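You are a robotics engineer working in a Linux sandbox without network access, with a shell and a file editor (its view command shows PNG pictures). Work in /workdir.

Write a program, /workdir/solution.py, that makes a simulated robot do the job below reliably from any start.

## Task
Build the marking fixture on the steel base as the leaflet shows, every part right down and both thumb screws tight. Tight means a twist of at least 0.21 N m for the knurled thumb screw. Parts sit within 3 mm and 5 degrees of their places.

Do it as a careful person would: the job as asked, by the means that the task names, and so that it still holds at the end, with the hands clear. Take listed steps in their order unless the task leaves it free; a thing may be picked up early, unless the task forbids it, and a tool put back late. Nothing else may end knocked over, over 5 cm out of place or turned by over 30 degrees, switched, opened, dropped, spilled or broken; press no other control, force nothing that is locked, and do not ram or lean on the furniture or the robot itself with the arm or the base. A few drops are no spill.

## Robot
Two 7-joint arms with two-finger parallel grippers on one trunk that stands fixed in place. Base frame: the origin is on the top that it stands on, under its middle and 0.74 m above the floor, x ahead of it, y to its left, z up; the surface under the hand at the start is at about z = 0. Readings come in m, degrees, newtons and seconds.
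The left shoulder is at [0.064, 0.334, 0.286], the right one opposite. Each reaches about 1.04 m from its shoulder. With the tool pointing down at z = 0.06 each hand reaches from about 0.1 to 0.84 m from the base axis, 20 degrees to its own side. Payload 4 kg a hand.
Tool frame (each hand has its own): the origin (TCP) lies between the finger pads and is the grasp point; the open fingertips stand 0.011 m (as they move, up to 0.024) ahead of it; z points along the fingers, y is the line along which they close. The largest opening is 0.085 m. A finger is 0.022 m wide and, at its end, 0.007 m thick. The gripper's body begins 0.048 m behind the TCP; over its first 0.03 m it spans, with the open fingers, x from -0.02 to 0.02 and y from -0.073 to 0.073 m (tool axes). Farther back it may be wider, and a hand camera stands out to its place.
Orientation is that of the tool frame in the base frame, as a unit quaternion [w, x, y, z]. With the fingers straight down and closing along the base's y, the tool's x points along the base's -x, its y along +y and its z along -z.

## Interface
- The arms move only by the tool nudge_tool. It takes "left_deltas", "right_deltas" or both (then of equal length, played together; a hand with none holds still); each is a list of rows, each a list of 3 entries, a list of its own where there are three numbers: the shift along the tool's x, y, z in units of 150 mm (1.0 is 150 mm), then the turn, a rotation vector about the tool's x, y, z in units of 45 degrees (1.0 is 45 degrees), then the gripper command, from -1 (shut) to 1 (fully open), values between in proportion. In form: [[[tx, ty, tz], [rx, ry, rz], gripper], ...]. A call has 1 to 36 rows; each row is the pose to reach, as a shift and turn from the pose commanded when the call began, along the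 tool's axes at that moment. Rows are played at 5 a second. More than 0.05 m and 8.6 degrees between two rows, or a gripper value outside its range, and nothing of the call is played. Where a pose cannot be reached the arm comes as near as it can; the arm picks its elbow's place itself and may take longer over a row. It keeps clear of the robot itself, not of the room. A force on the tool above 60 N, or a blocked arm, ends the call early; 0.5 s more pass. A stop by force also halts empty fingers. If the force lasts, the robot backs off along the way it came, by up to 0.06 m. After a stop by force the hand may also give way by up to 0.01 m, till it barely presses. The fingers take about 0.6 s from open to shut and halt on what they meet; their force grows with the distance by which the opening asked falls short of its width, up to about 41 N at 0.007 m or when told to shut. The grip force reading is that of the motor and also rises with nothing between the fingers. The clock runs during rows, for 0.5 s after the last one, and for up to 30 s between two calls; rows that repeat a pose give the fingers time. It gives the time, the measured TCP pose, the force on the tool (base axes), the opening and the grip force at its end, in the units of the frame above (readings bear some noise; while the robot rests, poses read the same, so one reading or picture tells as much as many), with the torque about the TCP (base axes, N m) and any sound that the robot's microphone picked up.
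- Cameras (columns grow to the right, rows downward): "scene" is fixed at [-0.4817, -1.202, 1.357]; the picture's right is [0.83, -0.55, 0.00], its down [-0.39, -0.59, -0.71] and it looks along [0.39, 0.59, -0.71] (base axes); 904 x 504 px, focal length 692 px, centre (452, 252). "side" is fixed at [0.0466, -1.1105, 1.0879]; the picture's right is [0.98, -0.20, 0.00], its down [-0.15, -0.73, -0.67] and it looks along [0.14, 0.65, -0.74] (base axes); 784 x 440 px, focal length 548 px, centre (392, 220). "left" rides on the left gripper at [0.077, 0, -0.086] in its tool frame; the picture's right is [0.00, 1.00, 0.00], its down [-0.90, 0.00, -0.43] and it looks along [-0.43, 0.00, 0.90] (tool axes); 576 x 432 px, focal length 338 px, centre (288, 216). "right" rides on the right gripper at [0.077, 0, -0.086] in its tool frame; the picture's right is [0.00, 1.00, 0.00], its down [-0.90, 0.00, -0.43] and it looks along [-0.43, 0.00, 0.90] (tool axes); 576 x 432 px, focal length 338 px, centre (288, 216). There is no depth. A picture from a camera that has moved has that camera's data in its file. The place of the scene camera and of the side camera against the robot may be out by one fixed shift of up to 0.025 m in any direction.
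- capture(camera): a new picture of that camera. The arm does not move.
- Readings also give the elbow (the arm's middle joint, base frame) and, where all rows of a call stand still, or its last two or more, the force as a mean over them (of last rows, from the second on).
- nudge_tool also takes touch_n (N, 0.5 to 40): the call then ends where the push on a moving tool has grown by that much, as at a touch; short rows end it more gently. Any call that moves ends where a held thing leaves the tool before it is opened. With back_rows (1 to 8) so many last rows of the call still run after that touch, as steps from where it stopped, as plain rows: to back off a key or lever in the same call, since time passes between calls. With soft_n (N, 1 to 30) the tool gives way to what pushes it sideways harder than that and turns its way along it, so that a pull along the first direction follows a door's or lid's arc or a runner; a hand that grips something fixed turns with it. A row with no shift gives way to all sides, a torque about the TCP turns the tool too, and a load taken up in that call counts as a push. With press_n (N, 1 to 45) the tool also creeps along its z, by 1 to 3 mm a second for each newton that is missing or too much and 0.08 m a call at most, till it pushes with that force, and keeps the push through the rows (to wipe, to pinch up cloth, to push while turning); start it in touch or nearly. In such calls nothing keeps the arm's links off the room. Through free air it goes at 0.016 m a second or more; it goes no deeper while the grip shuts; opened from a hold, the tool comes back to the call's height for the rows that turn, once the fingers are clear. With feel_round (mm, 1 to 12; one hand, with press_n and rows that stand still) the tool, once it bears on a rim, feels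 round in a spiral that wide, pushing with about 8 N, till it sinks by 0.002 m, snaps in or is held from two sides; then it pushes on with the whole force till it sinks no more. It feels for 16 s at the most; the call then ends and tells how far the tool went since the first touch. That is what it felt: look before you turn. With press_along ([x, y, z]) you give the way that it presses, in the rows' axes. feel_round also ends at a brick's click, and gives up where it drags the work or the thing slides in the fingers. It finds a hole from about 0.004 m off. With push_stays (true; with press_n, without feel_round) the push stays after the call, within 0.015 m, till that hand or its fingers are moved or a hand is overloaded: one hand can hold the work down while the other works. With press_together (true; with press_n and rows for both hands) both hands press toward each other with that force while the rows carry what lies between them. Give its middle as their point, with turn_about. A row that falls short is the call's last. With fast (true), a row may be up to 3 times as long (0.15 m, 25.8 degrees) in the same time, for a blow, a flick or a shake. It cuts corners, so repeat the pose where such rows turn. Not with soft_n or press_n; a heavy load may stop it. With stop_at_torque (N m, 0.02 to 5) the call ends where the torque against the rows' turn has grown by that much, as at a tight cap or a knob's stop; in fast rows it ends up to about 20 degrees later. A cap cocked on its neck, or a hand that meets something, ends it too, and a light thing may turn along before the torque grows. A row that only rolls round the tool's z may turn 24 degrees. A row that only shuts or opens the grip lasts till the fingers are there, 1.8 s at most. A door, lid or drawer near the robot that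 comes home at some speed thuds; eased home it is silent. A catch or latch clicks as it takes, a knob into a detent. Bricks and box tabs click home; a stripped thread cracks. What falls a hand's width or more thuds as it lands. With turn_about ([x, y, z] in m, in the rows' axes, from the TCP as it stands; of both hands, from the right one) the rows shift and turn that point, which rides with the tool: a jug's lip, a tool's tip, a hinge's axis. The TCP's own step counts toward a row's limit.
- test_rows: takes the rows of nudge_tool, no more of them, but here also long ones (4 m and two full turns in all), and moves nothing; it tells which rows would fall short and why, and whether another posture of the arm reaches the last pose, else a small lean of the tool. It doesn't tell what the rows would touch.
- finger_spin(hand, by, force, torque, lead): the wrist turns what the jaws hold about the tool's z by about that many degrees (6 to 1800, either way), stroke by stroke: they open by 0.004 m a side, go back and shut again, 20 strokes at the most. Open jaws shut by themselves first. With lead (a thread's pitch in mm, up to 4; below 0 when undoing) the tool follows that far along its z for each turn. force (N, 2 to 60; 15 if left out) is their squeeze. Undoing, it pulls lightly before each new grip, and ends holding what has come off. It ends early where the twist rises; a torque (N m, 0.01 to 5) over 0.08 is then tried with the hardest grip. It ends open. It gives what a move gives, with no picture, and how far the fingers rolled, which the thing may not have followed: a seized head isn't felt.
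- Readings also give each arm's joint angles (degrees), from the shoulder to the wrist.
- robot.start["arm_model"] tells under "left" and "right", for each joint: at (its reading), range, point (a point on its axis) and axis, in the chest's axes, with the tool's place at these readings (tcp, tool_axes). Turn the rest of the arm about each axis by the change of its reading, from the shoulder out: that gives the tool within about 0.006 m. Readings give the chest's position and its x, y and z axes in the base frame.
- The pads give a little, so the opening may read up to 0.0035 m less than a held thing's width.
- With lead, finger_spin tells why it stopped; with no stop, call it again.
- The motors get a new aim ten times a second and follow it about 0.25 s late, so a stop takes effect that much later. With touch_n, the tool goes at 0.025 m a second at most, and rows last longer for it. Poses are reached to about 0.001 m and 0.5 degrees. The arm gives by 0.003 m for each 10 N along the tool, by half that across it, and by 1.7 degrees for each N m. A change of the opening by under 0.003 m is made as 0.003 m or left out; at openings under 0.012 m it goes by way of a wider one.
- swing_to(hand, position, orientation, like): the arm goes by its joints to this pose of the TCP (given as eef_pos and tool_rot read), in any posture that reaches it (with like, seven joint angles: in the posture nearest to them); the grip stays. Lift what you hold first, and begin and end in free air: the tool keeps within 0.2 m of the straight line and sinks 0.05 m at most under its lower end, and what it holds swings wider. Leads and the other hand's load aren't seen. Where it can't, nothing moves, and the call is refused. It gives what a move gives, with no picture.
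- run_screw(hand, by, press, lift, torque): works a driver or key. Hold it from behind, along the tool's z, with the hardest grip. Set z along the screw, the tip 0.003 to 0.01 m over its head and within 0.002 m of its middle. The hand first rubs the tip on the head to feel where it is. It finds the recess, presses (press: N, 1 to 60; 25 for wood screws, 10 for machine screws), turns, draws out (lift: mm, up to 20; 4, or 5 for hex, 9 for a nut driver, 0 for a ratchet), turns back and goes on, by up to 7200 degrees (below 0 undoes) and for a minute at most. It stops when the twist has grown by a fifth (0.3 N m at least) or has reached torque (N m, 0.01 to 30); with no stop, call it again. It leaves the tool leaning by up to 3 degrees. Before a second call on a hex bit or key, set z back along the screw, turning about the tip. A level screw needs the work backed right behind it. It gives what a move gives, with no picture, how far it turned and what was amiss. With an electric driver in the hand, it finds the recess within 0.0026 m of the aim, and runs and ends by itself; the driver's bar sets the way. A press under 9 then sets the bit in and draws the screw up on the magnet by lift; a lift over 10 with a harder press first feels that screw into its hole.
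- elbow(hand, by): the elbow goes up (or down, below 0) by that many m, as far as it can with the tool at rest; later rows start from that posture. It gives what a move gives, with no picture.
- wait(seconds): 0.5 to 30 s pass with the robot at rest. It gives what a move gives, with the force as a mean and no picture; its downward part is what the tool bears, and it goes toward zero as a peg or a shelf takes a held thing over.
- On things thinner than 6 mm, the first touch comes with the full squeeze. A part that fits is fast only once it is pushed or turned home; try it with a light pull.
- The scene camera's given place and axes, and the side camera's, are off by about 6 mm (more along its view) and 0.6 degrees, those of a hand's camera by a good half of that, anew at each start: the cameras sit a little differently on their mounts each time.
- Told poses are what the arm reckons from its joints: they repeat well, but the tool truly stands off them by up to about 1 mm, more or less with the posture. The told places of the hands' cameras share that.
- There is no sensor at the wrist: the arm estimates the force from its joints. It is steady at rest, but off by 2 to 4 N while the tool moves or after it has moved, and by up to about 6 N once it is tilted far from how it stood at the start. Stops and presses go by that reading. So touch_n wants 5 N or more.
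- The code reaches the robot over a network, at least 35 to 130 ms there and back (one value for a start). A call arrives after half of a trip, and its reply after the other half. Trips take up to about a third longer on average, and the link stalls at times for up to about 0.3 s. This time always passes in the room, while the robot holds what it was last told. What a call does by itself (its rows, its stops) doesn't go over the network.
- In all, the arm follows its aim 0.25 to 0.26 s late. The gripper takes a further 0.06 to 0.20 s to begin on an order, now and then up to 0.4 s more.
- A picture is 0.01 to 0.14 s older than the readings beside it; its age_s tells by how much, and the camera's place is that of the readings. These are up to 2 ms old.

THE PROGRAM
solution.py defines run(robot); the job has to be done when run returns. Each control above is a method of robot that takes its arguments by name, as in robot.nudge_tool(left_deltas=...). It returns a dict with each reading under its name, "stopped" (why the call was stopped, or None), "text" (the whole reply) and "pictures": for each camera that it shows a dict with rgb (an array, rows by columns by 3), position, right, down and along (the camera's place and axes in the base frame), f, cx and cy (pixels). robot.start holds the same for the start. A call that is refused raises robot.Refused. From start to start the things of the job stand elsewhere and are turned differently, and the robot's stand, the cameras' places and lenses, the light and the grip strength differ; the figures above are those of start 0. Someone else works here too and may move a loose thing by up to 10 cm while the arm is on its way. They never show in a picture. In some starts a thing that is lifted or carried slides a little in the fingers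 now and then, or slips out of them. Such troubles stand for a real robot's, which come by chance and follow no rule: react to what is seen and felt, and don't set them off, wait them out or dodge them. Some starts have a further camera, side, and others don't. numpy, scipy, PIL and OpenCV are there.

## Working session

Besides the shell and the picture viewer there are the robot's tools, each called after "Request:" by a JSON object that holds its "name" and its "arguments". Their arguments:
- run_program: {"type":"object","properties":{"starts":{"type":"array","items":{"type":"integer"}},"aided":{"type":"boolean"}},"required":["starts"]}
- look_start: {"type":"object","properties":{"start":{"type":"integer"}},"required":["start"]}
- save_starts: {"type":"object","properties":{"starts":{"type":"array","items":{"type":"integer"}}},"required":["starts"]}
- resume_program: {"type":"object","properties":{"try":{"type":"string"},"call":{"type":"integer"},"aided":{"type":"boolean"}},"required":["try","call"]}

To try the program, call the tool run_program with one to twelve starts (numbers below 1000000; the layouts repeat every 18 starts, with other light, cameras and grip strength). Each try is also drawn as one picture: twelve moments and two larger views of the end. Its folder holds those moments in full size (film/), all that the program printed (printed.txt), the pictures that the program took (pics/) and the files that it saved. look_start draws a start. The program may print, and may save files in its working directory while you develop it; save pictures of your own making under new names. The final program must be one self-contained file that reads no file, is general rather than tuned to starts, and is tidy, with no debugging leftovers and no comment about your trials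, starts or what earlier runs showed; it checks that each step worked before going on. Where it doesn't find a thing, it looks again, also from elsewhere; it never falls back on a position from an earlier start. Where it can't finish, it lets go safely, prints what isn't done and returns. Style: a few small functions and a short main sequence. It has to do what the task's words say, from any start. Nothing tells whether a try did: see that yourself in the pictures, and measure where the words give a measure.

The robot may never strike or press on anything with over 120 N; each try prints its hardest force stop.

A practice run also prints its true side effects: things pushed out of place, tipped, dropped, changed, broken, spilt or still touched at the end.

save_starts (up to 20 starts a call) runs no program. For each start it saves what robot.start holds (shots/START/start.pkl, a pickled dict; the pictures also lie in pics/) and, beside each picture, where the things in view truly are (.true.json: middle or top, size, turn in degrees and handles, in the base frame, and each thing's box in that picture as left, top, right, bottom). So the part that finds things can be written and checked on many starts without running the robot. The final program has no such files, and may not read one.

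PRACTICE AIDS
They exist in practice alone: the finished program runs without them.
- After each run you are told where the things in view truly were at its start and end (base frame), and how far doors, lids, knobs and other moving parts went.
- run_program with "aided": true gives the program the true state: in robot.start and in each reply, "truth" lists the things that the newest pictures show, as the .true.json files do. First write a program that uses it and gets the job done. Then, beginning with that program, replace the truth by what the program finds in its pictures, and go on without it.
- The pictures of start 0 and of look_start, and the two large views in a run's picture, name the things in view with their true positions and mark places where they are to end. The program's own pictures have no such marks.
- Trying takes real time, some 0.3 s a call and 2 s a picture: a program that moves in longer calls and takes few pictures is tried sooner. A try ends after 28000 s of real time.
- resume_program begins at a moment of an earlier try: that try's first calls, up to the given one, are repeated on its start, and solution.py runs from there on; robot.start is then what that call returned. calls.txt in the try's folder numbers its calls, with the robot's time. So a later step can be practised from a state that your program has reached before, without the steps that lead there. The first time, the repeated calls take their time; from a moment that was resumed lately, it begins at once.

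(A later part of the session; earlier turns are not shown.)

```bash
cd /workdir && cat src/d_vision.py
```

```text
# ---------------------------------------------------------------- seeing

FLOORS = (0.016, 0.018, 0.028)


def disc(width):
    return cv2.getStructuringElement(cv2.MORPH_ELLIPSE, (2 * int(width / 2) + 1,) * 2)


class View:
    """A picture from a hand's camera: its colours, and which of its pixels the robot itself leaves free."""

    def __init__(self, picture, arm, robot_balls):
        self.arm, self.focal = arm, picture["f"]
        self.middle = np.array([picture["cx"], picture["cy"]]) - 0.5
        self.told = pose(picture["position"], rotvec(np.array([picture[k] for k in ("right", "down", "along")]).T))
        self.rgb = cv2.GaussianBlur(picture["rgb"].astype(np.float32), (0, 0), 0.7)
        red, green, blue = np.moveaxis(np.log(self.rgb + 4), -1, 0)
        tint = np.dstack([red - green, blue - green, green])
        bench = tint[(tint[..., 0] < -0.12) & (tint[..., 1] < -0.05) & (green > 4)]
        if len(bench) > 5000:
            arm.bench_tint = np.median(bench[bench[:, 0] < np.percentile(bench[:, 0], 20) + 0.07], axis=0)
        self.masks = {colour: cv2.inRange(tint - arm.bench_tint, *colour) for colour in (STEEL, GREY, BRASS, WOOD, ORANGE, BLUE)}
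        free = np.full(green.shape, 255, np.uint8)
        free[-12:] = 0
        for pixel, depth, radius in zip(*self.project(robot_balls[:, :3]), robot_balls[:, 3]):
            if depth > 0.03:
                cv2.circle(free, pixel.astype(int).tolist(), int(self.focal * (1.1 * radius + 2 * MM) / depth), 0, -1)
        self.free = self.telling = cv2.morphologyEx(free, cv2.MORPH_OPEN, np.ones((25, 25)))

    @property
    def camera(self):
        return self.told @ pose(self.arm.mount_error[:3], np.degrees(self.arm.mount_error[3:]))

    @property
    def eye(self):
        return self.told[:3, 3] + self.told[:3, :3] @ self.arm.mount_error[:3]

    def project(self, points):
        """The pixels and the depths of these points."""
        camera = self.camera
        local = (points - camera[:3, 3]) @ camera[:3, :3]
        return self.middle + self.focal * local[..., :2] / np.maximum(local[..., 2:], 1e-3), local[..., 2]

    def sample(self, points, *images):
        """Each image's values where these points lie in it; 0 beyond its borders."""
        pixels = self.project(points.reshape(-1, 3))[0].astype(np.float32)
        rows = np.resize(pixels, (len(pixels) // 256 + 1, 256, 2))
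        values = [cv2.remap(image, rows, None, cv2.INTER_LINEAR).reshape(-1, *image.shape[2:]) for image in images]
        return [each[:len(pixels)].reshape(points.shape[:-1] + each.shape[1:]) for each in values]

    def sees(self, points, scene):
        seen = self.sample(points, self.free)[0] == 255
        seen[seen] = ~scene.hides(self.eye, points[seen])
        return seen

    def votes(self, colour, points):
        """For each point: whether its pixel has this colour, and whether it tells anything."""
        has, tells = self.sample(points, self.masks[colour], self.telling)
        return np.stack([np.minimum(has, tells), tells], -1) / np.float32(255)

    def covered(self, solid, grow):
        """The pixels that show this solid, grown by so much."""
        rows, columns = self.free.shape
        pixels = np.dstack(np.meshgrid(np.arange(1.5, columns, 4), np.arange(1.5, rows, 4)))
        rays = np.dstack([(pixels - self.middle) / self.focal, np.ones(pixels.shape[:2])])
        hidden = np.array([solid.hides(self.eye, points, grow) for points in np.split(apply(self.camera, 3 * rays.reshape(-1, 3)), 4)])
        return cv2.resize(hidden.reshape(pixels.shape[:2]).astype(np.uint8) * 255, (columns, rows), interpolation=cv2.INTER_NEAREST)

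    def discount(self, ground, known, fixture):
        """Leaves out all but the ground, and what is known on it; on the fixture, grey counts only within a new outline."""
        known, pixel = self.covered(known, 4 * MM), length(self.eye - fixture.middle()) / self.focal
        self.telling = self.free & self.covered(ground, 0) & ~known
        shades = np.log(self.rgb[..., 1] + 20)
        sharp = cv2.inRange(cv2.morphologyEx(shades, cv2.MORPH_GRADIENT, disc(3)), 0.09, 9) & self.free & ~known
        middles, ways = fixture.lines(self.eye)
        pixels, depths = self.project(middles[:, None, None] + np.linspace((-1, -0.9), (0.9, 1), 20)[..., None] * ways[:, None, None])
        cv2.polylines(sharp, pixels[depths.min(-1) > 0.05].astype(np.int32), False, 0, int(4 * MM / pixel) + 4)
        outlined = cv2.morphologyEx(cv2.morphologyEx(sharp, cv2.MORPH_OPEN, np.ones((2, 2))), cv2.MORPH_CLOSE, disc(0.04 / pixel))
        counts = outlined | ~self.covered(fixture, 4 * MM)
        self.masks.update({colour: self.masks[colour] & counts for colour in (STEEL, GREY)})


def coloured_share(colour, points, middles, views, scene):
    """For rows of points, each about one of the middles: how much the views agree that they have this colour."""
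    sums = np.zeros(points.shape[:-1] + (2,), np.float32)
    for view in views:
        seen = view.sees(middles, scene)
        sums[seen] += view.votes(colour, points[seen])
    return (sums[..., 0] / (sums[..., 1] + 0.2)) ** 1.5


def probes(kind, frame):
    """Points where the kind shows its colour in this pose, and as many in a band around them."""
    solid, chance = kind.coloured.at(frame), np.random.default_rng(0)
    sizes = solid.halves.prod(1) ** (1 if kind.mirrors else 0.5)
    which = chance.choice(len(sizes), 1500, p=sizes / sizes.sum())
    inner = apply(solid.frames[which], (solid.halves[which] * chance.uniform(-1, 1, (1500, 3)))[:, None])[:, 0]
    inner = inner[solid.distance(inner) < 0]
    if kind.mirrors:
        inner = inner[~solid.hides(10 * UP, inner + 3 * MM * UP, 0)]
    band = 4 * MM + solid.halves.max() / 12
    around = np.resize(inner, (500, 3)) + band * unit(chance.normal(size=(500, 3)) * (1, 1, 0))
    outer = around[~solid.hides(10 * UP, around - 0.1 * UP, band / 3)]
    return np.array([np.resize(inner, (48, 3)), np.resize(outer, (48, 3))])


def sweep(kind, stances, places, views, scene):
    """For each stance at each place: how well the kind's colour fills its shape and ends there."""
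    scores = []
    for stance in stances:
        points = probes(kind, stance)
        shares = coloured_share(kind.colour, points + places[:, None, None], points[0].mean(0) + places, views, scene).mean(-1)
        scores.append(shares[:, 0] - shares[:, 1])
    return np.array(scores)


def match(thing, view, scene, reach):
    """The thing's edge points in view: their places, the way across each, how far off an edge shows, how strongly, and the pixel's size."""
    points, ways = (thing.kind.solid + thing.kind.marks).at(thing.frame).edges(view.eye)
    across = np.cross(unit(points - view.eye), ways)
    seen = view.sees(points, scene + thing.solid()) & (length(across) > 0.15)
    points, across = points[seen], unit(across[seen])
    pixel = length(thing.frame[:3, 3] - view.eye) / view.focal
    steps = np.arange(-int(4 * max(reach / pixel, 1.5)) - 3, int(4 * max(reach / pixel, 1.5)) + 4) * pixel / 4
    colours, free = view.sample(points[:, None] + steps[:, None] * across[:, None], view.rgb, view.free)
    slopes = length(colours[:, 6:] - colours[:, :-6]) / (15 + 0.1 * colours.mean((1, 2)))[:, None]
    peaks = np.where((slopes[:, 1:-1] >= slopes[:, 2:]) & (slopes[:, 1:-1] >= slopes[:, :-2]), slopes[:, 1:-1], 0)
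    best = (np.sqrt(peaks) * (1 - 0.6 * (steps[4:-4] / steps[-4]) ** 2)).argmax(1)
    strength, free = np.minimum(peaks[np.arange(len(best)), best], 1), free.min(1) == 255
    return points[free], across[free], steps[4:-4][best][free], strength[free], pixel


def motion(points, across, frame):
    """How far each point moves across its edge for small shifts along the frame's axes and turns about them."""
    return np.hstack([across @ frame[:3, :3], np.cross(points - frame[:3, 3], across) @ frame[:3, :3]])


def fit(thing, views, scene, slack, axes=np.eye(4), reach=5 * MM, calibrate=None):
    """Moves the thing till its edges lie on those in the views, and tells which share of them does.

    Slack is how far it may be off along the axes (mm) and about them (degrees).
    With an arm to calibrate, the way that its camera is mounted is fitted too."""
    slack = np.r_[np.multiply(slack[:3], MM), np.radians(slack[3:]), np.repeat([3 * MM, 0.007] if calibrate else [1e-9] * 2, 3)]
    change, start = np.r_[np.zeros(6), calibrate.mount_error if calibrate else np.zeros(6)], thing.frame
    pivot = pose(thing.middle(), rotvec(axes))
    for reach in reach * np.array([1, 0.8, 0.6, 0.4, 0.3, 0.2, 0.2]):
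        rows, offs, strengths, pixels = [], [], [], []
        for view in views:
            points, across, off, strength, pixel = match(thing, view, scene, reach)
            rows.append(np.hstack([motion(points, across, pivot), -motion(points, across, view.told)]) / pixel)
            offs.append(off / pixel), strengths.append(strength), pixels.append(np.full(len(off), pixel))
        rows, offs, strengths, pixels = (np.concatenate(each) for each in (rows, offs, strengths, pixels))
        step, spread = np.zeros(12), np.maximum(0.4 * reach / pixels, 0.5)
        for _ in range(6):
            weights = strengths / (1 + ((rows @ step - offs) / spread) ** 2) / spread ** 2 / 4
            step = np.linalg.solve(rows.T * weights @ rows + np.diag(slack ** -2), rows.T * weights @ offs - change / slack ** 2)
        change += step
        thing.frame = pivot @ pose(change[:3], np.degrees(change[3:6])) @ inverse(pivot) @ start
        if calibrate:
            calibrate.mount_error = change[6:]
    return (strengths * (abs(rows @ step - offs) < np.maximum(1, 0.7 * MM / pixels))).sum() / (len(offs) + 10)


def leanings(kind, tilts, stride, lift=0.0):
    """Poses of a part that rests over the origin, leaning by these angles to all sides."""
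    frames = [turn(z=heading) @ turn(y=lean) for lean in tilts for heading in np.linspace(
        0, 360, 1 + int((np.sin(np.radians(lean)) if kind.is_round else 1) * 359 / stride), endpoint=False)]
    return [shift(*-kind.coloured.at(frame).middle()[:2], lift - kind.solid.at(frame).lowest()) @ frame for frame in frames]


def grid(middle, reach, stride, scene=Solid()):
    """Places about the middle, on the bench or on the flat things of the scene."""
    xs, ys = (np.arange(at - span, at + span + stride / 2, stride) for at, span in zip(middle, np.broadcast_to(reach, 2)))
    flat = np.dstack(np.meshgrid(xs, ys, [0.0])).reshape(-1, 3)
    return flat + UP * np.max([height * (scene.distance(flat + (height - MM) * UP) < 0) for height in FLOORS], 0)[:, None]


def colour_match(thing, views, scene):
    """The share of the thing's outline that has its colour in the views, less that share just beside it."""
    (inner, outer), sums = probes(thing.kind, thing.frame), np.zeros((2, 2))
    for view in views:
        for total, points in zip(sums, (inner, outer[~thing.solid().hides(view.eye, 2 * outer - view.eye, MM)])):
            total += view.votes(thing.kind.colour, points[view.sees(points, scene)]).sum(0)
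    return sums[0, 0] / (sums[0, 1] + 10) - sums[1, 0] / (sums[1, 1] + 5)


def upturned(kind, frame):
    """The same pose, with a round part's x axis in the upright plane through its own axis."""
    return frame @ turn(z=np.degrees(np.arctan2(frame[2, 1], frame[2, 0]))) if kind.is_round else frame


def straighten(thing):
    """Takes the thing to stand or lie straight if it nearly does, and tells whether it does."""
    axes = upturned(thing.kind, thing.frame)[:3, :3].T
    top = max([*axes, *-axes], key=lambda axis: axis[2])
    lean = np.cross(top, UP)
    is_straight = length(lean) < max(2.5 * MM / length(thing.kind.solid.edges()[0] - thing.kind.solid.middle()).max(), 0.04)
    if is_straight:
        thing.frame = turned_about(thing.middle(), np.degrees(lean)) @ thing.frame
    return is_straight


def settle(thing, scene):
    """Lets the thing rest on what is under it, unless it stands in a hole."""
    gap = min(thing.solid().lowest(), scene.distance(thing.solid().edges()[0]).min())
    if gap > -4.5 * MM:
        thing.frame = shift(z=-gap) @ thing.frame
    return gap > -4.5 * MM


def rate(thing, views, scene):
    """Fits the thing, and rates it by its edges, its colour and how likely its pose is."""
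    kind, is_straight = thing.kind, True
    if not kind.is_round:
        support = fit(thing, views, scene, (30, 30, 3, 0.1, 0.1, 10), reach=3 * MM + kind.size / 12)
    if kind.holds:
        fit(thing, views, scene, (5, 5, 3, 10, 10, 10))
        is_straight = straighten(thing)
        rests = not kind.levels and settle(thing, scene)
        support = fit(thing, views, scene, (5, 5, 0.05 if rests else 3, *[0.1 if is_straight else 2] * 2, 10), reach=4 * MM)
    points = probes(kind, thing.frame)[0]
    buried = (scene.distance(points[points[:, 2] > np.median(points[:, 2])]) < -MM).mean()
    sunk = max(0, -thing.solid().lowest() / MM - 2) / 20
    odd = 0.05 * (not is_straight) + 0.05 * (kind is not SCREW and min(tilt(thing.frame @ each) for each in kind.turns) > 60)
    colour = colour_match(thing, views, scene)
    thing.dbg = (round(float(support), 2), round(float(colour), 2), round(float(buried + sunk), 2))  # DEV
    thing.rating = (support + colour) / 2 - buried - sunk - odd
    return thing.rating


def witnesses(thing, views, scene, share):
    """The nearest few views that show at least this share of the thing."""
    points = probes(thing.kind, thing.frame)[0]
    views = [view for view in views if view.sees(points, scene).mean() > share]
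    return sorted(views, key=lambda view: length(view.eye - points.mean(0)))[:5]


def confirm(thing, views, scene):
    """How well the views show the thing where it is thought to be."""
    trial, views = Thing(thing.kind, thing.frame), witnesses(thing, views, scene, 0.3)
    return (fit(trial, views, scene, (2, 2, 1, 1, 1, 1), reach=3 * MM) + colour_match(trial, views, scene)) / 2 if views else 0


def twins(kind, frame):
    middle = kind.coloured.middle()
    return [frame @ turned_about(middle, rotvec(twin)) for twin in kind.twins]


def guesses(kind, frame, views, scene):
    """The poses that a match of the kind's colour at about this pose may stand for."""
    if not kind.is_round:
        slides = kind.size * np.array([0, 0.2, -0.2] if kind.levels else [0])
        return [twin @ shift(y=slide) for twin in twins(kind, frame) for slide in slides]
    places, chosen = grid(kind.coloured.at(frame).middle(), 9 * MM, 3 * MM, scene), []
    for stances in [leanings(kind, [lean], 20) for lean in range(0, 181, 30)] + [leanings(kind, [0], 30, -0.012)]:
        scores = sweep(kind, stances, places, views, scene)
        best = np.argsort(-scores.max(1))
        for index in [best[0], *[i for i in best if stances[i][:3, 2] @ stances[best[0]][:3, 2] < 0.8][:1]]:
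            chosen.append(pose(places[scores[index].argmax()]) @ stances[index])
    return chosen


def identify(kind, frame, views, scene):
    """The thing that a match of its colour at about this pose most likely stands for."""
    def best(frames, count):
        return sorted((Thing(kind, each) for each in frames), key=lambda thing: -rate(thing, views, scene))[:count]

    views = witnesses(Thing(kind, frame), views, scene, 0.3)
    if not views:
        return Thing(kind, frame, 0)
    things = best(guesses(kind, frame, views, scene), 4)
    if things[0].rating > 0.3 and not kind.levels:
        things = best([thing.frame for thing in things], 1)
        things = best(twins(kind, things[0].frame), 1)
    return things[0]


def likely_places(kind, stances, places, views, scene):
    """Those of the places where the kind's colour shows at the height that it would have in one of the stances."""
    heights = np.unique([probes(kind, stance)[0][:, 2].mean().round(3) for stance in stances[::len(stances) // 5]])
    points = places[:, None] + heights[:, None] * UP
    points = points[np.any([view.votes(kind.colour, points)[..., 0].any(1) for view in views], 0)]
    shares = [coloured_share(kind.colour, some, some[:, -1], views, scene).max(1) for some in np.array_split(points, 10)]
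    return points[np.concatenate(shares) > 0.3, 0] - heights[0] * UP


def find(kind, views, scene, middle, reach):
    """The things of this kind that the views seem to show within reach of the middle, the surest first."""
    stride = 3 * MM + kind.coloured.halves.max() / 30
    if kind.levels:
        stances = [stance for level in kind.levels for stance in leanings(kind, [0], 4, level * MM)[:45]]
    else:
        stances = leanings(kind, (0, 90), 30) + leanings(kind, [0], 30, -0.012)
    places = likely_places(kind, stances, grid(middle, reach, stride, Solid() if kind.levels else scene), views, scene)
    scores, found = sweep(kind, stances, places, views, scene), []
    while len(found) < kind.count + 2 and (scores > 0.2).any():
        stance, place = np.unravel_index(scores.argmax(), scores.shape)
        found.append(identify(kind, pose(places[place]) @ stances[stance], views, scene))
        scores[:, length((places - places[place])[:, :2]) < 5 * stride] = 0
    found.sort(key=lambda thing: -thing.rating)
    return [thing for index, thing in enumerate(found)
            if thing.rating > 0.3 and all(other.solid().distance(probes(kind, thing.frame)[0]).min() > 0 for other in found[:index])]
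```

```bash
cd /workdir && cat src/e_bench.py
```

```text
# ---------------------------------------------------------------- the bench

LOFT = 0.115
SURE = 0.55
WALLS = box((505, 700), (-1500, 800), (0, 1500)) + box((-900, 700), (600, 800), (0, 1500))
TOP = box((-900, 900), (-1500, 1500), (-200, 0))
GROUND = box((-340, 500), (-595, 595), (-1, 0))
CLUTTER = TOP.at(shift(z=0.095))
SIGHTS = ((0.3, 0.42), (0.05, 0.47), (-0.17, 0.45), (0.05, 0.27), (-0.13, 0.13), (0.15, 0.12))


class Bench:
    """What is known of the things on the bench, and the looking that keeps it up to date."""

    def __init__(self, robot):
        self.robot, self.arms, self.things, self.rests = robot, [Arm(robot, "left"), Arm(robot, "right")], [], {}
        self.middle, self.bases, self.leads = np.array([0.17, -0.17, 0]), {}, []
        self.unseen = box((380, 900), (-500, 500), (0, 280))

    def other(self, arm):
        return self.arms[arm is self.arms[0]]

    def as_reckoned(self, arm, frame):
        """This pose as that arm reckons it, going by where it saw the base."""
        return self.bases[arm] @ inverse(self.things[0].frame) @ frame

    def loose(self, kind, least=-np.inf):
        return [thing for thing in self.things if thing.kind is kind and not thing.mounted and thing.rating >= least]

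    def unmounted(self, kind):
        return kind.count - sum(thing.mounted for thing in self.things if thing.kind is kind)

    def misses(self, kind):
        return len(self.loose(kind, SURE)) < self.unmounted(kind)

    def scene(self, *but):
        """All that may hide a thing."""
        things = [thing.solid() for thing in self.things if thing not in but and (thing.rating >= SURE or not thing.kind.holds)]
        return union([MAST, ARM_FEET, WALLS.at(pose(self.middle)), *self.rests.values(), *things])

    def room(self, *but):
        """All that an arm may run into, but for the bench top and the other arm."""
        things = [thing.solid() for thing in self.things if thing not in but]
        return union([MAST, WALLS.at(pose(self.middle)), self.unseen, *self.rests.values(), *things])

    def go(self, arm, postures, load=None, least=4 * MM):
        """Takes the arm to one of these postures, high over the bench, and tells whether it found a way."""
        other = self.other(arm)
        balls = load.balls() if load else hand_balls(arm.width)
        return travel(arm, postures, self.room() + CLUTTER + other.solid(other.angles), balls, least)

    def park(self, arm):
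        if abs(arm.angles - PARKED).max() > 15 and not self.go(arm, PARKED[None]):
            raise Trouble(f"the {arm.side} arm cannot get out of the way")

    def view(self, arm):
        arm.read(self.robot.wait(seconds=0.5))
        picture = self.robot.capture(camera=arm.side)["pictures"][arm.side]
        return View(picture, arm, np.vstack([each.balls() for each in self.arms]))

    def look(self, arm, target, distance, lean, count, rolls=slice(None)):
        """Up to so many views of the target, from different sides."""
        self.park(self.other(arm))
        if arm.opening < OPEN:
            arm.grip(OPEN)
        headings = CHANCE.uniform(0, 360) + 137.5 * np.arange(12)
        ways = [(turn(z=heading) @ turn(y=lean * share))[:3, 2] for share in (1, 0.4) for heading in headings]
        spots = target + 0.04 * np.array(ways) * (1, 1, 0)
        scene, views, taken = self.scene(*[t for t in self.things if length(t.middle() - target) < 0.02]), [], []
        for way in sorted(ways, key=lambda way: round(3 * scene.hides(target + distance * way, spots).mean())):
            if len(views) < count and all(length(way - other) > np.radians(0.8 * lean) for other in taken):
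                if self.go(arm, arm.postures(aims(target + distance * way, target)[rolls])[1], least=0.012):
                    views.append(self.view(arm))
                    taken.append(way)
        return views

    def overview(self):
        views = []
        for arm, (x, y) in itertools.product(self.arms, SIGHTS):
            views += self.look(arm, self.middle + (x, y * arm.sign, 0), 0.44, 15, 1)
        return views

    def close_up(self, thing, count=3):
        """Near views of the thing from several sides."""
        views, middle = [], thing.middle()
        for arm in sorted(self.arms, key=lambda arm: arm.sign * (self.middle[1] - middle[1])):
            if len(views) < 2:
                views += self.look(arm, middle, 0.22 + 0.8 * thing.kind.size, 28, count)
        return views

    def search(self, kind, views):
        """Doubts the things of this kind that the views do not show where they were, and looks for those that are missing."""
        for thing in self.loose(kind):
            if witnesses(thing, views, self.scene(thing), 0.6):
                thing.rating = confirm(thing, views, self.scene(thing))
        if self.misses(kind):
            offset, reach = REGIONS.get(kind, ((0.08, 0), (0.415, 0.59)))
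            found = find(kind, views, self.scene(*[thing for thing in self.loose(kind) if thing.rating < SURE]), self.middle[:2] + offset, reach)
            self.leads += [thing for thing in found if thing.rating < SURE]
            found = [thing for thing in found if thing.rating >= SURE]
            known = [old for old in self.loose(kind) if all(length(old.middle() - new.middle()) > 0.015 for new in found)]
            self.things = [thing for thing in self.things if thing not in self.loose(kind)]
            self.things += sorted(known + found, key=lambda thing: -thing.rating)[:self.unmounted(kind)]

    def update(self, views):
        """Brings all that is known up to date with these views."""
        for kind in LARGE:
            self.search(kind, views)
            if self.loose(kind):
                self.rests.setdefault(kind, kind.rest.at(self.loose(kind)[0].frame))
        fixture = [thing for thing in self.things if thing.mounted and thing.kind in (BASE, PLATE)]
        known = [thing.solid() for thing in self.things if thing not in fixture and (thing.mounted or thing.kind is LEAFLET)]
        known += [MAST, ARM_FEET, BOLTS.at(fixture[0].frame), *(thing.kind.marks.at(thing.frame) for thing in fixture)]
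        for view in views:
            view.discount(GROUND.at(pose(self.middle)), union(known), union(thing.solid() for thing in fixture))
        for kind in SMALL:
            self.search(kind, views)

    def examine(self, thing):
        """Forgets a thing that is thought to be there, looks at its place from near by, and gives what is really there."""
        views = self.close_up(thing)
        self.things = [other for other in self.things if other is not thing]
        self.update(views)
        self.leads = [lead for lead in self.leads if lead.kind is not thing.kind or length(lead.middle() - thing.middle()) > 0.03]
        return [other for other in self.loose(thing.kind, SURE) if length(other.middle() - thing.middle()) < 0.03]

    def follow_leads(self, kind):
        """Looks at the likeliest places of the missing things of this kind."""
        for _ in range(4):
            leads = [thing for thing in self.loose(kind) if thing.rating < SURE]
            leads += sorted([lead for lead in self.leads if lead.kind is kind], key=lambda lead: -lead.rating)
            if leads and self.misses(kind):
                self.examine(leads[0])

    def locate(self, kind, choice):
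        """A loose part of this kind, just seen from near by; one that lies on the base comes first."""
        for rounds in range(5):
            self.follow_leads(kind)
            if self.misses(kind) and (rounds == 0 or not self.loose(kind, SURE)):
                self.update(self.overview())
                self.follow_leads(kind)
            parts = sorted(self.loose(kind, SURE), key=lambda part: (self.things[0].solid().distance(part.middle()) > 0.04, part.middle()[1]))
            for part in self.examine(parts[choice % len(parts)]) if parts else []:
                return part
        raise Lost(f"no {kind.name} is to be seen")

    def find_base(self):
        """Finds the steel base from above, and with it the walls."""
        views = []
        for arm in self.arms:
            arm.line(shift(z=max(0, 0.34 - arm.tool[2, 3])) @ arm.tool)
        for arm in 2 * self.arms:
            views += [view for y in (-0.1, 0.05) for view in self.look(arm, np.array([0.27, y, 0]), 0.46, 12, 1)]
            found = find(BASE, views, self.scene(), (0.28, 0), (0.2, 0.3))
            if found and found[0].rating > 0.4:
                return found[0]
        raise Trouble("the steel base is not to be seen")

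    def calibrate(self, arm, base):
        """Finds how the arm's camera is mounted, and where the base is by that arm's reckoning."""
        views = [view for first in range(0, 24, 6) for view in self.look(arm, self.middle, 0.3, 20, 1, slice(first, first + 3))]
        seen = Thing(BASE, shift(z=-base.frame[2, 3]) @ base.frame)
        for reach in (12 * MM, 4 * MM):
            support = fit(seen, views, self.scene(base), (20, 20, 0.2, 0.1, 0.1, 5), reach=reach, calibrate=arm)
        self.bases[arm] = base.frame = seen.frame
        return len(views) > 2 and support > 0.6

    def survey(self):
        """Finds the base, sets up the cameras on it, and finds all else."""
        base = self.find_base()
        self.middle = base.middle() * (1, 1, 0)
        self.unseen = box((200, 500), (-380, 380), (0, 280)).at(pose(self.middle))
        base.rating, base.mounted, self.things = 1, True, [base]
        views = self.overview()
        self.search(LEAFLET, views)
        if self.loose(LEAFLET):
            self.unseen = Solid()
        for arm in self.arms:
            if not any(self.calibrate(arm, base) for _ in range(3)):
                raise Trouble(f"the {arm.side} camera gives no clear view of the base")
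        self.things = [base]
        self.update(views)
```

```bash
cd /workdir && cat src/f_grips.py
```

```text
# ---------------------------------------------------------------- choosing a grip

SPARE, BACK = 0.012, 0.07
PITCHES = (0, 5, 10, 15, 22, 30, 45, 60, 75, 90, 120, 135, 150, 180)
DEPTHS = (-5, -3, -1.3, 1, 4, 6.5, 9, 14)


@dataclass(eq=False)
class Grip:
    """A way to hold a part: its width between the fingers, its pose in the tool's frame, and how slight the hold is."""
    kind: Kind
    width: float
    held: np.ndarray
    cost: float = 0.0

    def tool(self, frame):
        return frame @ inverse(self.held)

    def balls(self):
        """The shut hand and the part in it."""
        outline = self.kind.solid.edges()[0]
        return np.vstack([hand_balls(self.width), np.pad(apply(self.held, outline[::3]), ((0, 0), (0, 1)))])


@dataclass(eq=False)
class Access:
    """How an arm gets at a part: the part's pose, and the postures over it with the open and with the loaded hand."""
    cost: float
    frame: np.ndarray
    empty: np.ndarray
    loaded: np.ndarray


@dataclass(eq=False)
class Move:
    cost: float = np.inf
    arm: Arm = None
    grip: Grip = None
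    pick: Access = None
    place: Access = None


@functools.cache
def grips(kind):
    """The ways to hold this kind."""
    found = {}
    for (width, low, high, heading), pitch, way, beyond in itertools.product(kind.holds, PITCHES, (1, -1), DEPTHS):
        faces, hand = np.arange(low + 0.5, high)[:, None] * MM * UP, hand_balls(width * MM)
        heights = range(low - 8 * (pitch > 90), high + 6 * (pitch < 90), 2 + (high - low) // 15)
        for height, aside in itertools.product(heights, (0, 14, -14) if kind is PLATE else (0,)):
            tips = shift(z=height * MM) @ DOWN @ turn(y=way * pitch) @ shift(z=beyond * MM)
            x, _, z = apply(inverse(tips), faces).T / MM
            contact = np.clip(np.min([11 - abs(x), -z, 37 + z], 0) / 3, 0, 1).sum()
            tool = turn(z=heading) @ shift(x=aside * MM) @ tips @ shift(z=-fingertip(width * MM))
            if contact > 3.5 and clearance(hand[hand[:, 3] > 0], tool, kind.solid) > 0:
                cost = 8 / contact + abs(beyond - 7) / 200 + abs(aside) / 25
                found[tuple((tool / MM).round().flat)] = Grip(kind, width * MM, inverse(tool), cost)
    return list(found.values())


def lofted(tools, balls):
    """These tool poses, raised till the balls are above all that stands loose on the bench."""
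    raised = tools.copy()
    raised[..., 2, 3] += np.maximum(LOFT - (apply(tools, balls[:, :3])[..., 2] - balls[:, 3]).min(-1), 0)
    return raised


@functools.cache
def hand_room(opening):
    """The hand's balls, grown the more the farther they lie from the fingers."""
    balls = hand_balls(opening)
    return balls + np.outer(0.05 * np.maximum(-balls[:, 2], 0) + 0.008 * (balls[:, 3] > 0.015), (0, 0, 0, 1))


def crowding(gaps, ample):
    return np.maximum(1 - gaps / ample, 0) ** 2


def lean_costs(grip, frames):
    """For each pose of the part: how far the hand leans, and how near it comes to the bench."""
    heights, balls = grip.tool(frames)[:, 2], hand_room(grip.width)
    leans = np.degrees(np.arccos(np.clip(-heights[:, 2], -1, 1)))
    gaps = heights[:, 3] + (heights[:, :3] @ balls[:, :3].T - balls[:, 3]).min(1)
    return np.where((gaps > 1.2 * MM) & (leans < 80), leans / 200 + (leans / 100) ** 2 + crowding(gaps, 4 * MM) / 2, np.inf)


def hand_costs(grip, frames, room):
    """For each pose of the part: how far the hand leans, and how near it comes to other things there and on its way."""
    tools, shut, wide = grip.tool(frames), hand_room(grip.width), hand_room(grip.width + SPARE)
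    leans, gaps = lean_costs(grip, frames), np.zeros(len(tools))
    fits = np.nonzero(leans < np.inf)[0]
    for balls in (shut[::7], shut, wide):
        fits = fits[clearance(balls, tools[fits], room) > 1.2 * MM]
    if len(fits):
        coming = [shift(z=up) @ tools[fits] @ shift(z=-back) for back, up in ((0.008, 0), (0.025, 0), (0.045, 0), (BACK, 0), (BACK, 0.03))]
        going = [shift(z=up) @ tools[fits] for up in (0.008, 0.03, 0.06, 0.1)]
        gaps[fits] = np.minimum(clearance(wide, np.array(coming), room).min(0), clearance(shut, np.array(going), room).min(0))
    return np.where(gaps > 2 * MM, leans + crowding(gaps, 9 * MM), np.inf)


def access(arm, grip, frames, costs, room):
    """The arm's best way to get at the part in one of these poses, or None."""
    tried = np.argsort(costs + CHANCE.uniform(0, 0.05, len(costs)))[:min(30, np.isfinite(costs).sum())]
    which, angles = arm.postures(grip.tool(frames[tried]))
    if not len(which):
        return None
    frames, costs, wide = frames[tried[which]], costs[tried[which]], hand_balls(grip.width + SPARE)
    tools = grip.tool(frames)
    hovers = tools @ shift(z=-BACK)
    ends = [arm.solve(goals, angles, 8) for goals in (lofted(hovers, wide), lofted(tools, grip.balls()), hovers)]
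    postures = [angles] + [posture for posture, _ in ends]
    link_gap, hand_gap = np.min([arm.gaps(posture, room + TOP, wide[wide[:, 3] > 0.015]) for posture in postures], 0)
    slack = np.min([arm.slack(posture) for posture in postures], 0)
    costs = (costs + crowding(link_gap, 0.05) + crowding(slack, 12) + (angles[:, 2] / 200) ** 2
             + np.maximum(-arm.sign * tools[:, 1, 3], 0) + CHANCE.uniform(0, 0.05, len(which)))
    costs[(np.minimum(link_gap, hand_gap) < 0.012) | (slack < 3) | ~np.all([reached for _, reached in ends], 0)] = np.inf
    best = costs.argmin()
    return Access(costs[best], frames[best], ends[0][0][best], ends[1][0][best]) if costs[best] < np.inf else None


def likenesses(kind, frame):
    """All poses that are the same to the part as this one."""
    return (upturned(kind, frame) if 3 < tilt(frame) < 177 else frame) @ np.array(kind.turns)


def plan_move(bench, part, starts, goals, limit=np.inf):
    """The best way to take the part from one of these poses to one of those, if there is one that costs less than the limit."""
    room, best, tries = bench.room(part), Move(limit), collections.Counter()
    rooms = {arm: room + bench.other(arm).solid(PARKED) for arm in bench.arms}
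    ends = [np.concatenate([likenesses(part.kind, frame) for frame in frames]) for frames in (starts, goals)]
    nearby = [(room + ARM_FEET).near(frames[0, :3, 3], 0.35) for frames in ends]
    least = {grip: grip.cost + sum(lean_costs(grip, frames).min() for frames in ends) for grip in grips(part.kind)}
    for grip in sorted(least, key=least.get):
        bound, costs, slant = least[grip] + 0.2, [], tuple(grip.held[:3, :3].round(2).flat)
        for frames, things in zip(ends, nearby):
            if bound < best.cost and tries[slant] < 6:
                costs.append(hand_costs(grip, frames, things))
                bound += costs[-1].min() - lean_costs(grip, frames).min()
        if bound < best.cost and costs:
            tries[slant] += 1
            for arm in bench.arms:
                pick = access(arm, grip, ends[0], costs[0], rooms[arm])
                place = pick and access(arm, grip, ends[1], costs[1], rooms[arm])
                if place and grip.cost + pick.cost + place.cost < best.cost:
                    best = Move(grip.cost + pick.cost + place.cost, arm, grip, pick, place)
    return best if best.arm else Move()


def free_poses(bench, part):
    """Sets of poses in which the part can rest in the open to be taken again, the most upright first."""
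    places = grid(bench.middle[:2] + (0.15, 0), (0.2, 0.54), 0.02)
    space = (bench.scene(part) + bench.unseen).distance(places + 5 * MM * UP)
    reach = np.minimum(*(length(places - arm.pivots[0] * (1, 1, 0)) for arm in bench.arms))
    merits = np.minimum(space, 0.12) - 0.5 * np.maximum(abs(reach - 0.42) - 0.1, 0) - 0.05 * length(places - part.middle())
    as_it_lies = shift(*-part.middle()[:2], -part.solid().lowest()) @ part.frame
    stances = [leanings(part.kind, [lean], 45) for lean in part.kind.resting] + [[spin @ as_it_lies for spin in SPINS[::3]]]
    return [pose(places[merits.argmax()]) @ np.array(poses) for poses in stances]


def choose_move(bench, part, seat):
    """The move that takes the part to its seat or, where that is awkward, to a handier pose first; and which it is.

    A chain of moves counts as much as its worst move, and a little more for each further one."""
    best = direct = plan_move(bench, part, [part.frame], [seat])
    if direct.cost > 2.4 and part.kind in SMALL:
        least, worst, further, goal = direct.cost + (direct.grip.cost if direct.arm else 0), 0, 1, seat
        for poses in free_poses(bench, part):
            onward = plan_move(bench, part, poses, [goal], least - further)
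            if onward.arm:
                worst, goal = max(worst, onward.cost), onward.pick.frame
                for goals, more in (([goal], further), (poses, further + 1)):
                    aside = plan_move(bench, part, [part.frame], goals, least - more) if worst + more < least else Move()
                    if aside.arm:
                        best, least = aside, max(aside.cost, worst) + more
                further += 1
    if best.arm is None:
        raise Trouble(f"there is no room to take the {part.kind.name}")
    return best, best is direct
```

```bash
cd /workdir && cat src/g_skills.py src/y_log.py src/z_drop.py
```

```text
# ---------------------------------------------------------------- the work

def holds(arm, grip):
    return abs(arm.width - grip.width) < min(4 * MM, 0.6 * grip.width)


def check_hold(arm, grip):
    if not holds(arm, grip):
        raise Trouble(f"the {grip.kind.name} is not in the hand")


def go_over(bench, arm, posture, load=None):
    bench.park(bench.other(arm))
    if not bench.go(arm, posture[None], load):
        raise Trouble(f"the {arm.side} arm finds no clear way")


def edge_in(arm, goal):
    """Takes the tool the last stretch to the goal, slowly, and stops at a touch."""
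    arm.line(goal, 5 * MM, touch_n=10)
    if length(arm.tool[:3, 3] - goal[:3, 3]) > 3 * MM:
        raise Trouble("something is in the hand's way")


def rise(arm, balls):
    arm.line(lofted(arm.tool, balls), 0.02)


def withdraw(arm, grip):
    """Opens the hand, and takes it back and up from where it worked."""
    arm.grip(grip.width + SPARE)
    if arm.tool[2, 3] < LOFT + 0.02:
        arm.line(arm.tool @ shift(z=-BACK), 0.02)
    rise(arm, hand_balls(arm.width))


def reach_for(bench, part, arm, grip, way):
    """Brings the open hand around the part, after a last look at it."""
    arm.grip(grip.width + SPARE)
    go_over(bench, arm, way.empty)
    arm.line(grip.tool(way.frame) @ shift(z=-BACK))
    seen = Thing(part.kind, way.frame)
    support = fit(seen, [bench.view(arm)], bench.scene(part), (3, 3, 0.5, 0.5, 0.5, 2))
    print("  hover", round(support, 2), ((seen.frame - way.frame)[:3, 3] / MM).round(1))  # DEV
    if support < 0.3:
        raise Trouble(f"the {part.kind.name} is not where it was")
    part.frame = seen.frame
    edge_in(arm, grip.tool(part.frame))


def regauge(bench, arm, grip):
    """The grip as the hand's camera shows it now, for the part may have slid in the fingers."""
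    view = bench.view(arm)
    seen = Thing(grip.kind, arm.tool @ grip.held)
    support = fit(seen, [view], Solid(), (3, 0.3, 3, 0.3, 3, 0.3), arm.tool, 4 * MM)
    e = inverse(arm.tool @ grip.held) @ seen.frame  # DEV
    print("  held", round(support, 2), (e[:3, 3] / MM).round(1), rotvec(e).round(1))  # DEV
    return Grip(grip.kind, grip.width, inverse(arm.tool) @ seen.frame) if support > 0.4 else grip


def press_down(arm, force, **options):
    """Presses the held part straight down."""
    return arm.play([arm.tool] * 2, press_n=force, press_along=(arm.tool[:3, :3].T @ -UP).tolist(), **options)


def set_in(bench, arm, grip, goal, depth):
    """Lowers the held part to the goal, feeling for the hole of this depth where it lands on the rim."""
    for width in (4, 6, 8):
        arm.line(shift(z=depth + 0.015) @ grip.tool(goal), 0.02)
        check_hold(arm, grip)
        grip = regauge(bench, arm, grip)
        arm.line(shift(z=depth + 0.006) @ grip.tool(goal), 0.01)
        for options in ({"feel_round": width}, {}):
            r = press_down(arm, 10, **options)
            check_hold(arm, grip)
            print("  press", options, (((arm.tool @ grip.held) - goal)[:3, 3] / MM).round(1), arm.force, (r["stopped"] or "")[-90:-44])  # DEV
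            if (arm.tool @ grip.held)[2, 3] - goal[2, 3] < min(0.45 * depth, 0.012):
                return
    raise Trouble(f"the {grip.kind.name} does not go in")


def set_down(arm, grip, goal):
    """Lowers the held part till it bears on what is under it."""
    arm.line(shift(z=0.01) @ grip.tool(goal), 0.02)
    arm.line(shift(z=-3 * MM) @ grip.tool(goal), 2 * MM, touch_n=8)


def carry(bench, arm, grip, way, goal, depth):
    """Lifts the held part and takes it to the goal: into a hole of this depth, or else onto the bench."""
    rise(arm, grip.balls())
    check_hold(arm, grip)
    go_over(bench, arm, way.loaded, grip)
    check_hold(arm, grip)
    if depth:
        set_in(bench, arm, grip, goal, depth)
    else:
        set_down(arm, grip, goal)


def deliver(bench, part, move, depth):
    """Takes the held part where the move says; failing that back, or else straight down."""
    arm, grip = move.arm, move.grip
    for way, goal, depth in ((move.place, bench.as_reckoned(arm, move.place.frame), depth), (move.pick, part.frame, 0)):
        try:
            if holds(arm, grip):
                carry(bench, arm, grip, way, goal, depth)
                part.frame = goal
                return
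        except Trouble as trouble:
            print(f"{part.kind.name}: {trouble}")
    if holds(arm, grip):
        arm.line(shift(z=-part.kind.solid.at(arm.tool @ grip.held).lowest()) @ arm.tool, touch_n=8)
    print("  LOST at", (arm.tool @ grip.held)[:3, 3].round(3), "from", part.frame[:3, 3].round(3), arm.width)  # DEV
    part.frame, part.rating = pose(arm.tool[:3, 3] * (1, 1, 0)), 0


def transfer(bench, part, move, depth):
    """Picks the part up, delivers it and takes the hand away."""
    arm, grip = move.arm, move.grip
    try:
        reach_for(bench, part, arm, grip, move.pick)
        arm.grip(0)
        check_hold(arm, grip)
        bench.things.remove(part)
        deliver(bench, part, move, depth)
        bench.things.append(part)
    finally:
        withdraw(arm, grip)


def is_seated(bench, arm, part, seat):
    """Whether views from two sides show a part like this one right down in the seat, and the right way round."""
    def support(thing):
        return fit(thing, views, bench.scene(part), (1.5, 1.5, 4, 1, 1, 1), reach=4 * MM)

    seen = Thing(part.kind, bench.as_reckoned(arm, seat))
    views = bench.look(arm, seen.middle(), 0.2 + 0.8 * part.kind.size, 35, 2) or bench.close_up(seen)
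    turned = support(Thing(POST, seen.frame @ turn(z=180))) if views and part.kind is POST else 0
    ok = bool(views) and support(seen) > max(0.45, turned - 0.02) and seen.frame[2, 3] - seat[2, 3] < 3 * MM
    print("  seated", ok, len(views), round(support(Thing(part.kind, seen.frame)), 2), round(turned, 2), ((seen.frame - seat)[:3, 3] / MM).round(1))  # DEV
    return ok


def mount(bench, step):
    """Finds a part for the step and seats it."""
    seat, failures = step.seat(bench.things[0].frame), 0
    for _ in range(12):
        try:
            part = bench.locate(step.kind, failures // 2)
            move, direct = choose_move(bench, part, seat)
            transfer(bench, part, move, step.depth * MM if direct else 0)
            if direct and is_seated(bench, move.arm, part, seat):
                bench.things = [thing for thing in bench.things if thing is not part] + [Thing(step.kind, seat, mounted=True)]
                return bench.things[-1]
        except Lost:
            raise
        except Trouble as trouble:
            print(f"{step.kind.name}: {trouble}")
            failures += 1
    raise Trouble(f"the {step.kind.name} could not be seated")


def spinning_move(bench, screw):
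    """How to hold the screw for spinning: from straight above or, beside an arm's foot, leaning a little away from that."""
    away = min(((screw.frame[:3, 3] - arm.pivots[0]) * (1, 1, 0) for arm in bench.arms), key=length)
    is_cramped = length(away) < 0.17
    grip = Grip(SCREW, 0.028, inverse(shift(z=0.034) @ DOWN @ turn(y=-7 * is_cramped) @ shift(z=7 * MM - fingertip(0.028))))
    frames, room = likenesses(SCREW, screw.frame), bench.room(screw)
    costs = hand_costs(grip, frames, room) + is_cramped * 10 * (1 - grip.tool(frames)[:, :3, 0] @ unit(away))
    ways = {arm: access(arm, grip, frames, costs, room + bench.other(arm).solid(PARKED)) for arm in bench.arms}
    moves = [Move(way.cost, arm, grip, way) for arm, way in ways.items() if way]
    if not moves or costs.max() == np.inf:
        raise Trouble("there is no room to spin the screw")
    return min(moves, key=lambda move: move.cost)


def spin(bench, screw, move, torque):
    """Spins the screw down, and tells whether the twist rose to this torque."""
    try:
        reach_for(bench, screw, move.arm, move.grip, move.pick)
        for _ in range(3):
            reply = move.arm.read(bench.robot.finger_spin(hand=move.arm.side, by=1000, force=15, torque=torque, lead=1.0))
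            print("  spun", move.arm.side, (move.arm.tool[:3, 3] / MM).round(1), [l for l in reply["text"].split("\n") if "rolled" in l or "stop" in l or "strokes" in l])  # DEV
            if reply["stopped"]:
                return "rose to the torque" in reply["stopped"]
        return False
    finally:
        withdraw(move.arm, move.grip)


def tighten(bench, screw):
    """Turns the thumb screw till it is right down and tight."""
    down = shift(z=-6 * MM) @ screw.frame
    for torque in (0.3, 0.3, 0.25, 0.25):
        try:
            move = spinning_move(bench, screw)
            is_tight = spin(bench, screw, move, torque)
            if is_seated(bench, move.arm, screw, down):
                screw.frame = down
                if is_tight:
                    return
        except Trouble as trouble:
            print(f"{SCREW.name}: {trouble}")
    raise Trouble("a thumb screw could not be tightened")


def run(robot):
    bench = Bench(robot)
    try:
        bench.survey()
        for step in STEPS:
            part = mount(bench, step)
            if step.kind is SCREW:
                tighten(bench, part)
        print("The fixture is built.")
    except Trouble as trouble:
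        print(f"Not finished: {trouble}")
    for arm in bench.arms:
        bench.go(arm, PARKED[None])


# ---- dev logging
import pickle, time, inspect, builtins, traceback
np.set_printoptions(precision=3, suppress=True, linewidth=200)
_TR = open('trace.txt', 'w')
def print(*a): builtins.print(*a, file=_TR, flush=True)
_FAILS, _NOTES = [], []
_LOG, _T0, _STATE = [], time.process_time(), {'t': 0}
_NAME = {PLATE: 'blue nest', SHIELD: 'orange', DOWEL: 'dowel', SCREW: 'knurled', SPIGOT: 'round sp', PIN: 'brass', POST: 'grooved', SCREW_BLOCK: 'screw block', SPIGOT_BLOCK: 'spigot block', LEAFLET: 'fixture'}
def _centre(t):
    s = t.kind.solid; lo = (s.frames[:, 2, 3] - s.halves[:, 2]).min(); hi = (s.frames[:, 2, 3] + s.halves[:, 2]).max()
    return (t.frame @ [0, 0, (lo + hi) / 2, 1])[:3]
def _things(b): return [(t.kind.name, t.frame, t.rating, t.mounted) for t in b.things]
_read = Arm.read
def read(self, reply):
    _STATE['t'] = reply.get('time_s', 0); _STATE['ff'] = reply.get(self.side + '_finger_force')
    if reply.get('stopped') and 'sank' not in reply['stopped']: print('   STOP', inspect.stack()[3].function, reply['stopped'][:130])
    snd = [l for l in reply.get('text', '').split('\n') if 'sound' in l or 'heard' in l or 'thud' in l]
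    if snd: print('   SOUND', snd)
    return _read(self, reply)
Arm.read = read
def view(self, arm):
    arm.read(self.robot.wait(seconds=0.5)); r = self.robot.capture(camera=arm.side); pic = r["pictures"][arm.side]
    balls = np.vstack([each.balls() for each in self.arms])
    if r.get('truth'): _STATE['truth'] = r['truth']
    if len(_LOG) >= 120 and len(_LOG) < 330: cv2.imwrite(f'view{len(_LOG)}.png', pic['rgb'][..., ::-1])
    _LOG.append(dict(tag=[f.function for f in inspect.stack()[1:5]], side=arm.side, tool=arm.tool, angles=arm.angles, width=arm.width, t=_STATE['t'], other=self.other(arm).angles,
        pic={k: v for k, v in pic.items() if k != 'rgb'}, balls=balls.astype('f4'), truth=r.get('truth'), things=_things(self), mount=arm.mount_error, base=self.bases.get(arm), rests={k.name: (v.frames, v.halves) for k, v in self.rests.items()}, extra=dict(_STATE.get('extra', {}))))
    if len(_LOG) == 1: _LOG[0]['start'] = {k: v for k, v in self.robot.start.items() if k not in ('pictures', 'text', 'truth')}
    if _STATE['t'] > _LIMIT: raise Lost('dev time limit')
    return View(pic, arm, balls)
Bench.view = view
def _dump(): pickle.dump(_LOG, open('log.pkl', 'wb'))
def _err(t):
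    tr = [x for x in _STATE.get('truth', []) if 'centre' in x and x['name'].startswith(_NAME[t.kind])]
    if not tr: return ''
    x = min(tr, key=lambda x: length(_centre(t) - x['centre']))
    return f"err {((_centre(t) - x['centre']) / MM).round(1)} true t{x.get('tilt')} y{x.get('yaw')}"
def _desc(t): return f"{t.kind.name.split()[-1]} {(_centre(t) / MM).round().astype(int)} t{tilt(t.frame):.0f} h{np.degrees(np.arctan2(t.frame[1, 0], t.frame[0, 0])):.0f} r{t.rating:.2f}"
def _stamp(): return f"[t{_STATE['t']:.0f} v{len(_LOG)} cpu{time.process_time() - _T0:.0f}]"
_update = Bench.update
def update(self, views):
    before = {t: t.rating for t in self.things}; _update(self, views)
    new = [_desc(t) for t in self.things if t not in before]; doubt = [_desc(t) for t in before if t.rating < SURE and t.rating != before[t]]
    print(' update', _stamp(), len(views), 'new', new, *(['doubt', doubt] if doubt else []))
Bench.update = update
_examine = Bench.examine
def examine(self, thing):
    if thing.rating < SURE: print(' lead', _desc(thing))
    return _examine(self, thing)
Bench.examine = examine
_cal = Bench.calibrate
def calibrate(self, arm, base):
    r = _cal(self, arm, base); print(' cal', _stamp(), arm.side, r, (base.frame[:3, 3] / MM).round(1), (arm.mount_error * 1000).round(1)); return r
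Bench.calibrate = calibrate
_choose = choose_move
def choose_move(bench, part, seat):
    print(' part', _desc(part), _err(part)); m, d = _choose(bench, part, seat); g = m.grip; _STATE['extra'] = dict(kind=part.kind.name, held=g.held, width=g.width, pick=m.pick.frame, place=m.place.frame)
    if not d: _NOTES.append('aside ' + part.kind.name.split()[-1])
    print(' move', _stamp(), 'direct' if d else 'ASIDE', f"C{m.cost:.2f} {m.arm.side} g{g.cost:.2f} c{m.pick.cost:.2f}/{m.place.cost:.2f} lean{180 - tilt(g.tool(m.pick.frame)):.0f}/{180 - tilt(g.tool(m.place.frame)):.0f}"); return m, d
_go_over, _RNG = go_over, np.random.default_rng()
def go_over(bench, arm, posture, load=None):
    drop = load and _RNG.random() < _DROP.get(load.kind.name.split()[-1], 0) and _NOTES.count('DROP') < _DROPS
    early = drop and _RNG.random() < 0.6
    if early: _let_fall(arm)
    _go_over(bench, arm, posture, load)
    if drop and not early: _let_fall(arm)
def _let_fall(arm):
    print('  DEV DROP at', arm.tool[:3, 3].round(3)); _NOTES.append('DROP'); arm.grip(arm.width + 0.012); arm.grip(0)
_mount = mount
def mount(bench, step):
    print('STEP', step.kind.name, step.place, _stamp())
    try: p = _mount(bench, step); print(' done', _err(p)); return p
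    except Trouble as e:
        print('FAILED', e); _FAILS.append(step.kind.name); raise
    finally: _dump()
_run = run
def run(robot):
    try: _run(robot)
    except Exception: print(traceback.format_exc()); _FAILS.append('CRASH')
    finally: _dump(); print('END', _stamp()); builtins.print('END', _stamp(), _FAILS, _NOTES)
_LIMIT, _DROP, _DROPS = 4500, {}, 0
_DROP, _DROPS = dict(dowel=.2, screw=.2, spigot=.15, pin=.15, post=.25, shield=.0, plate=.1), 2
```

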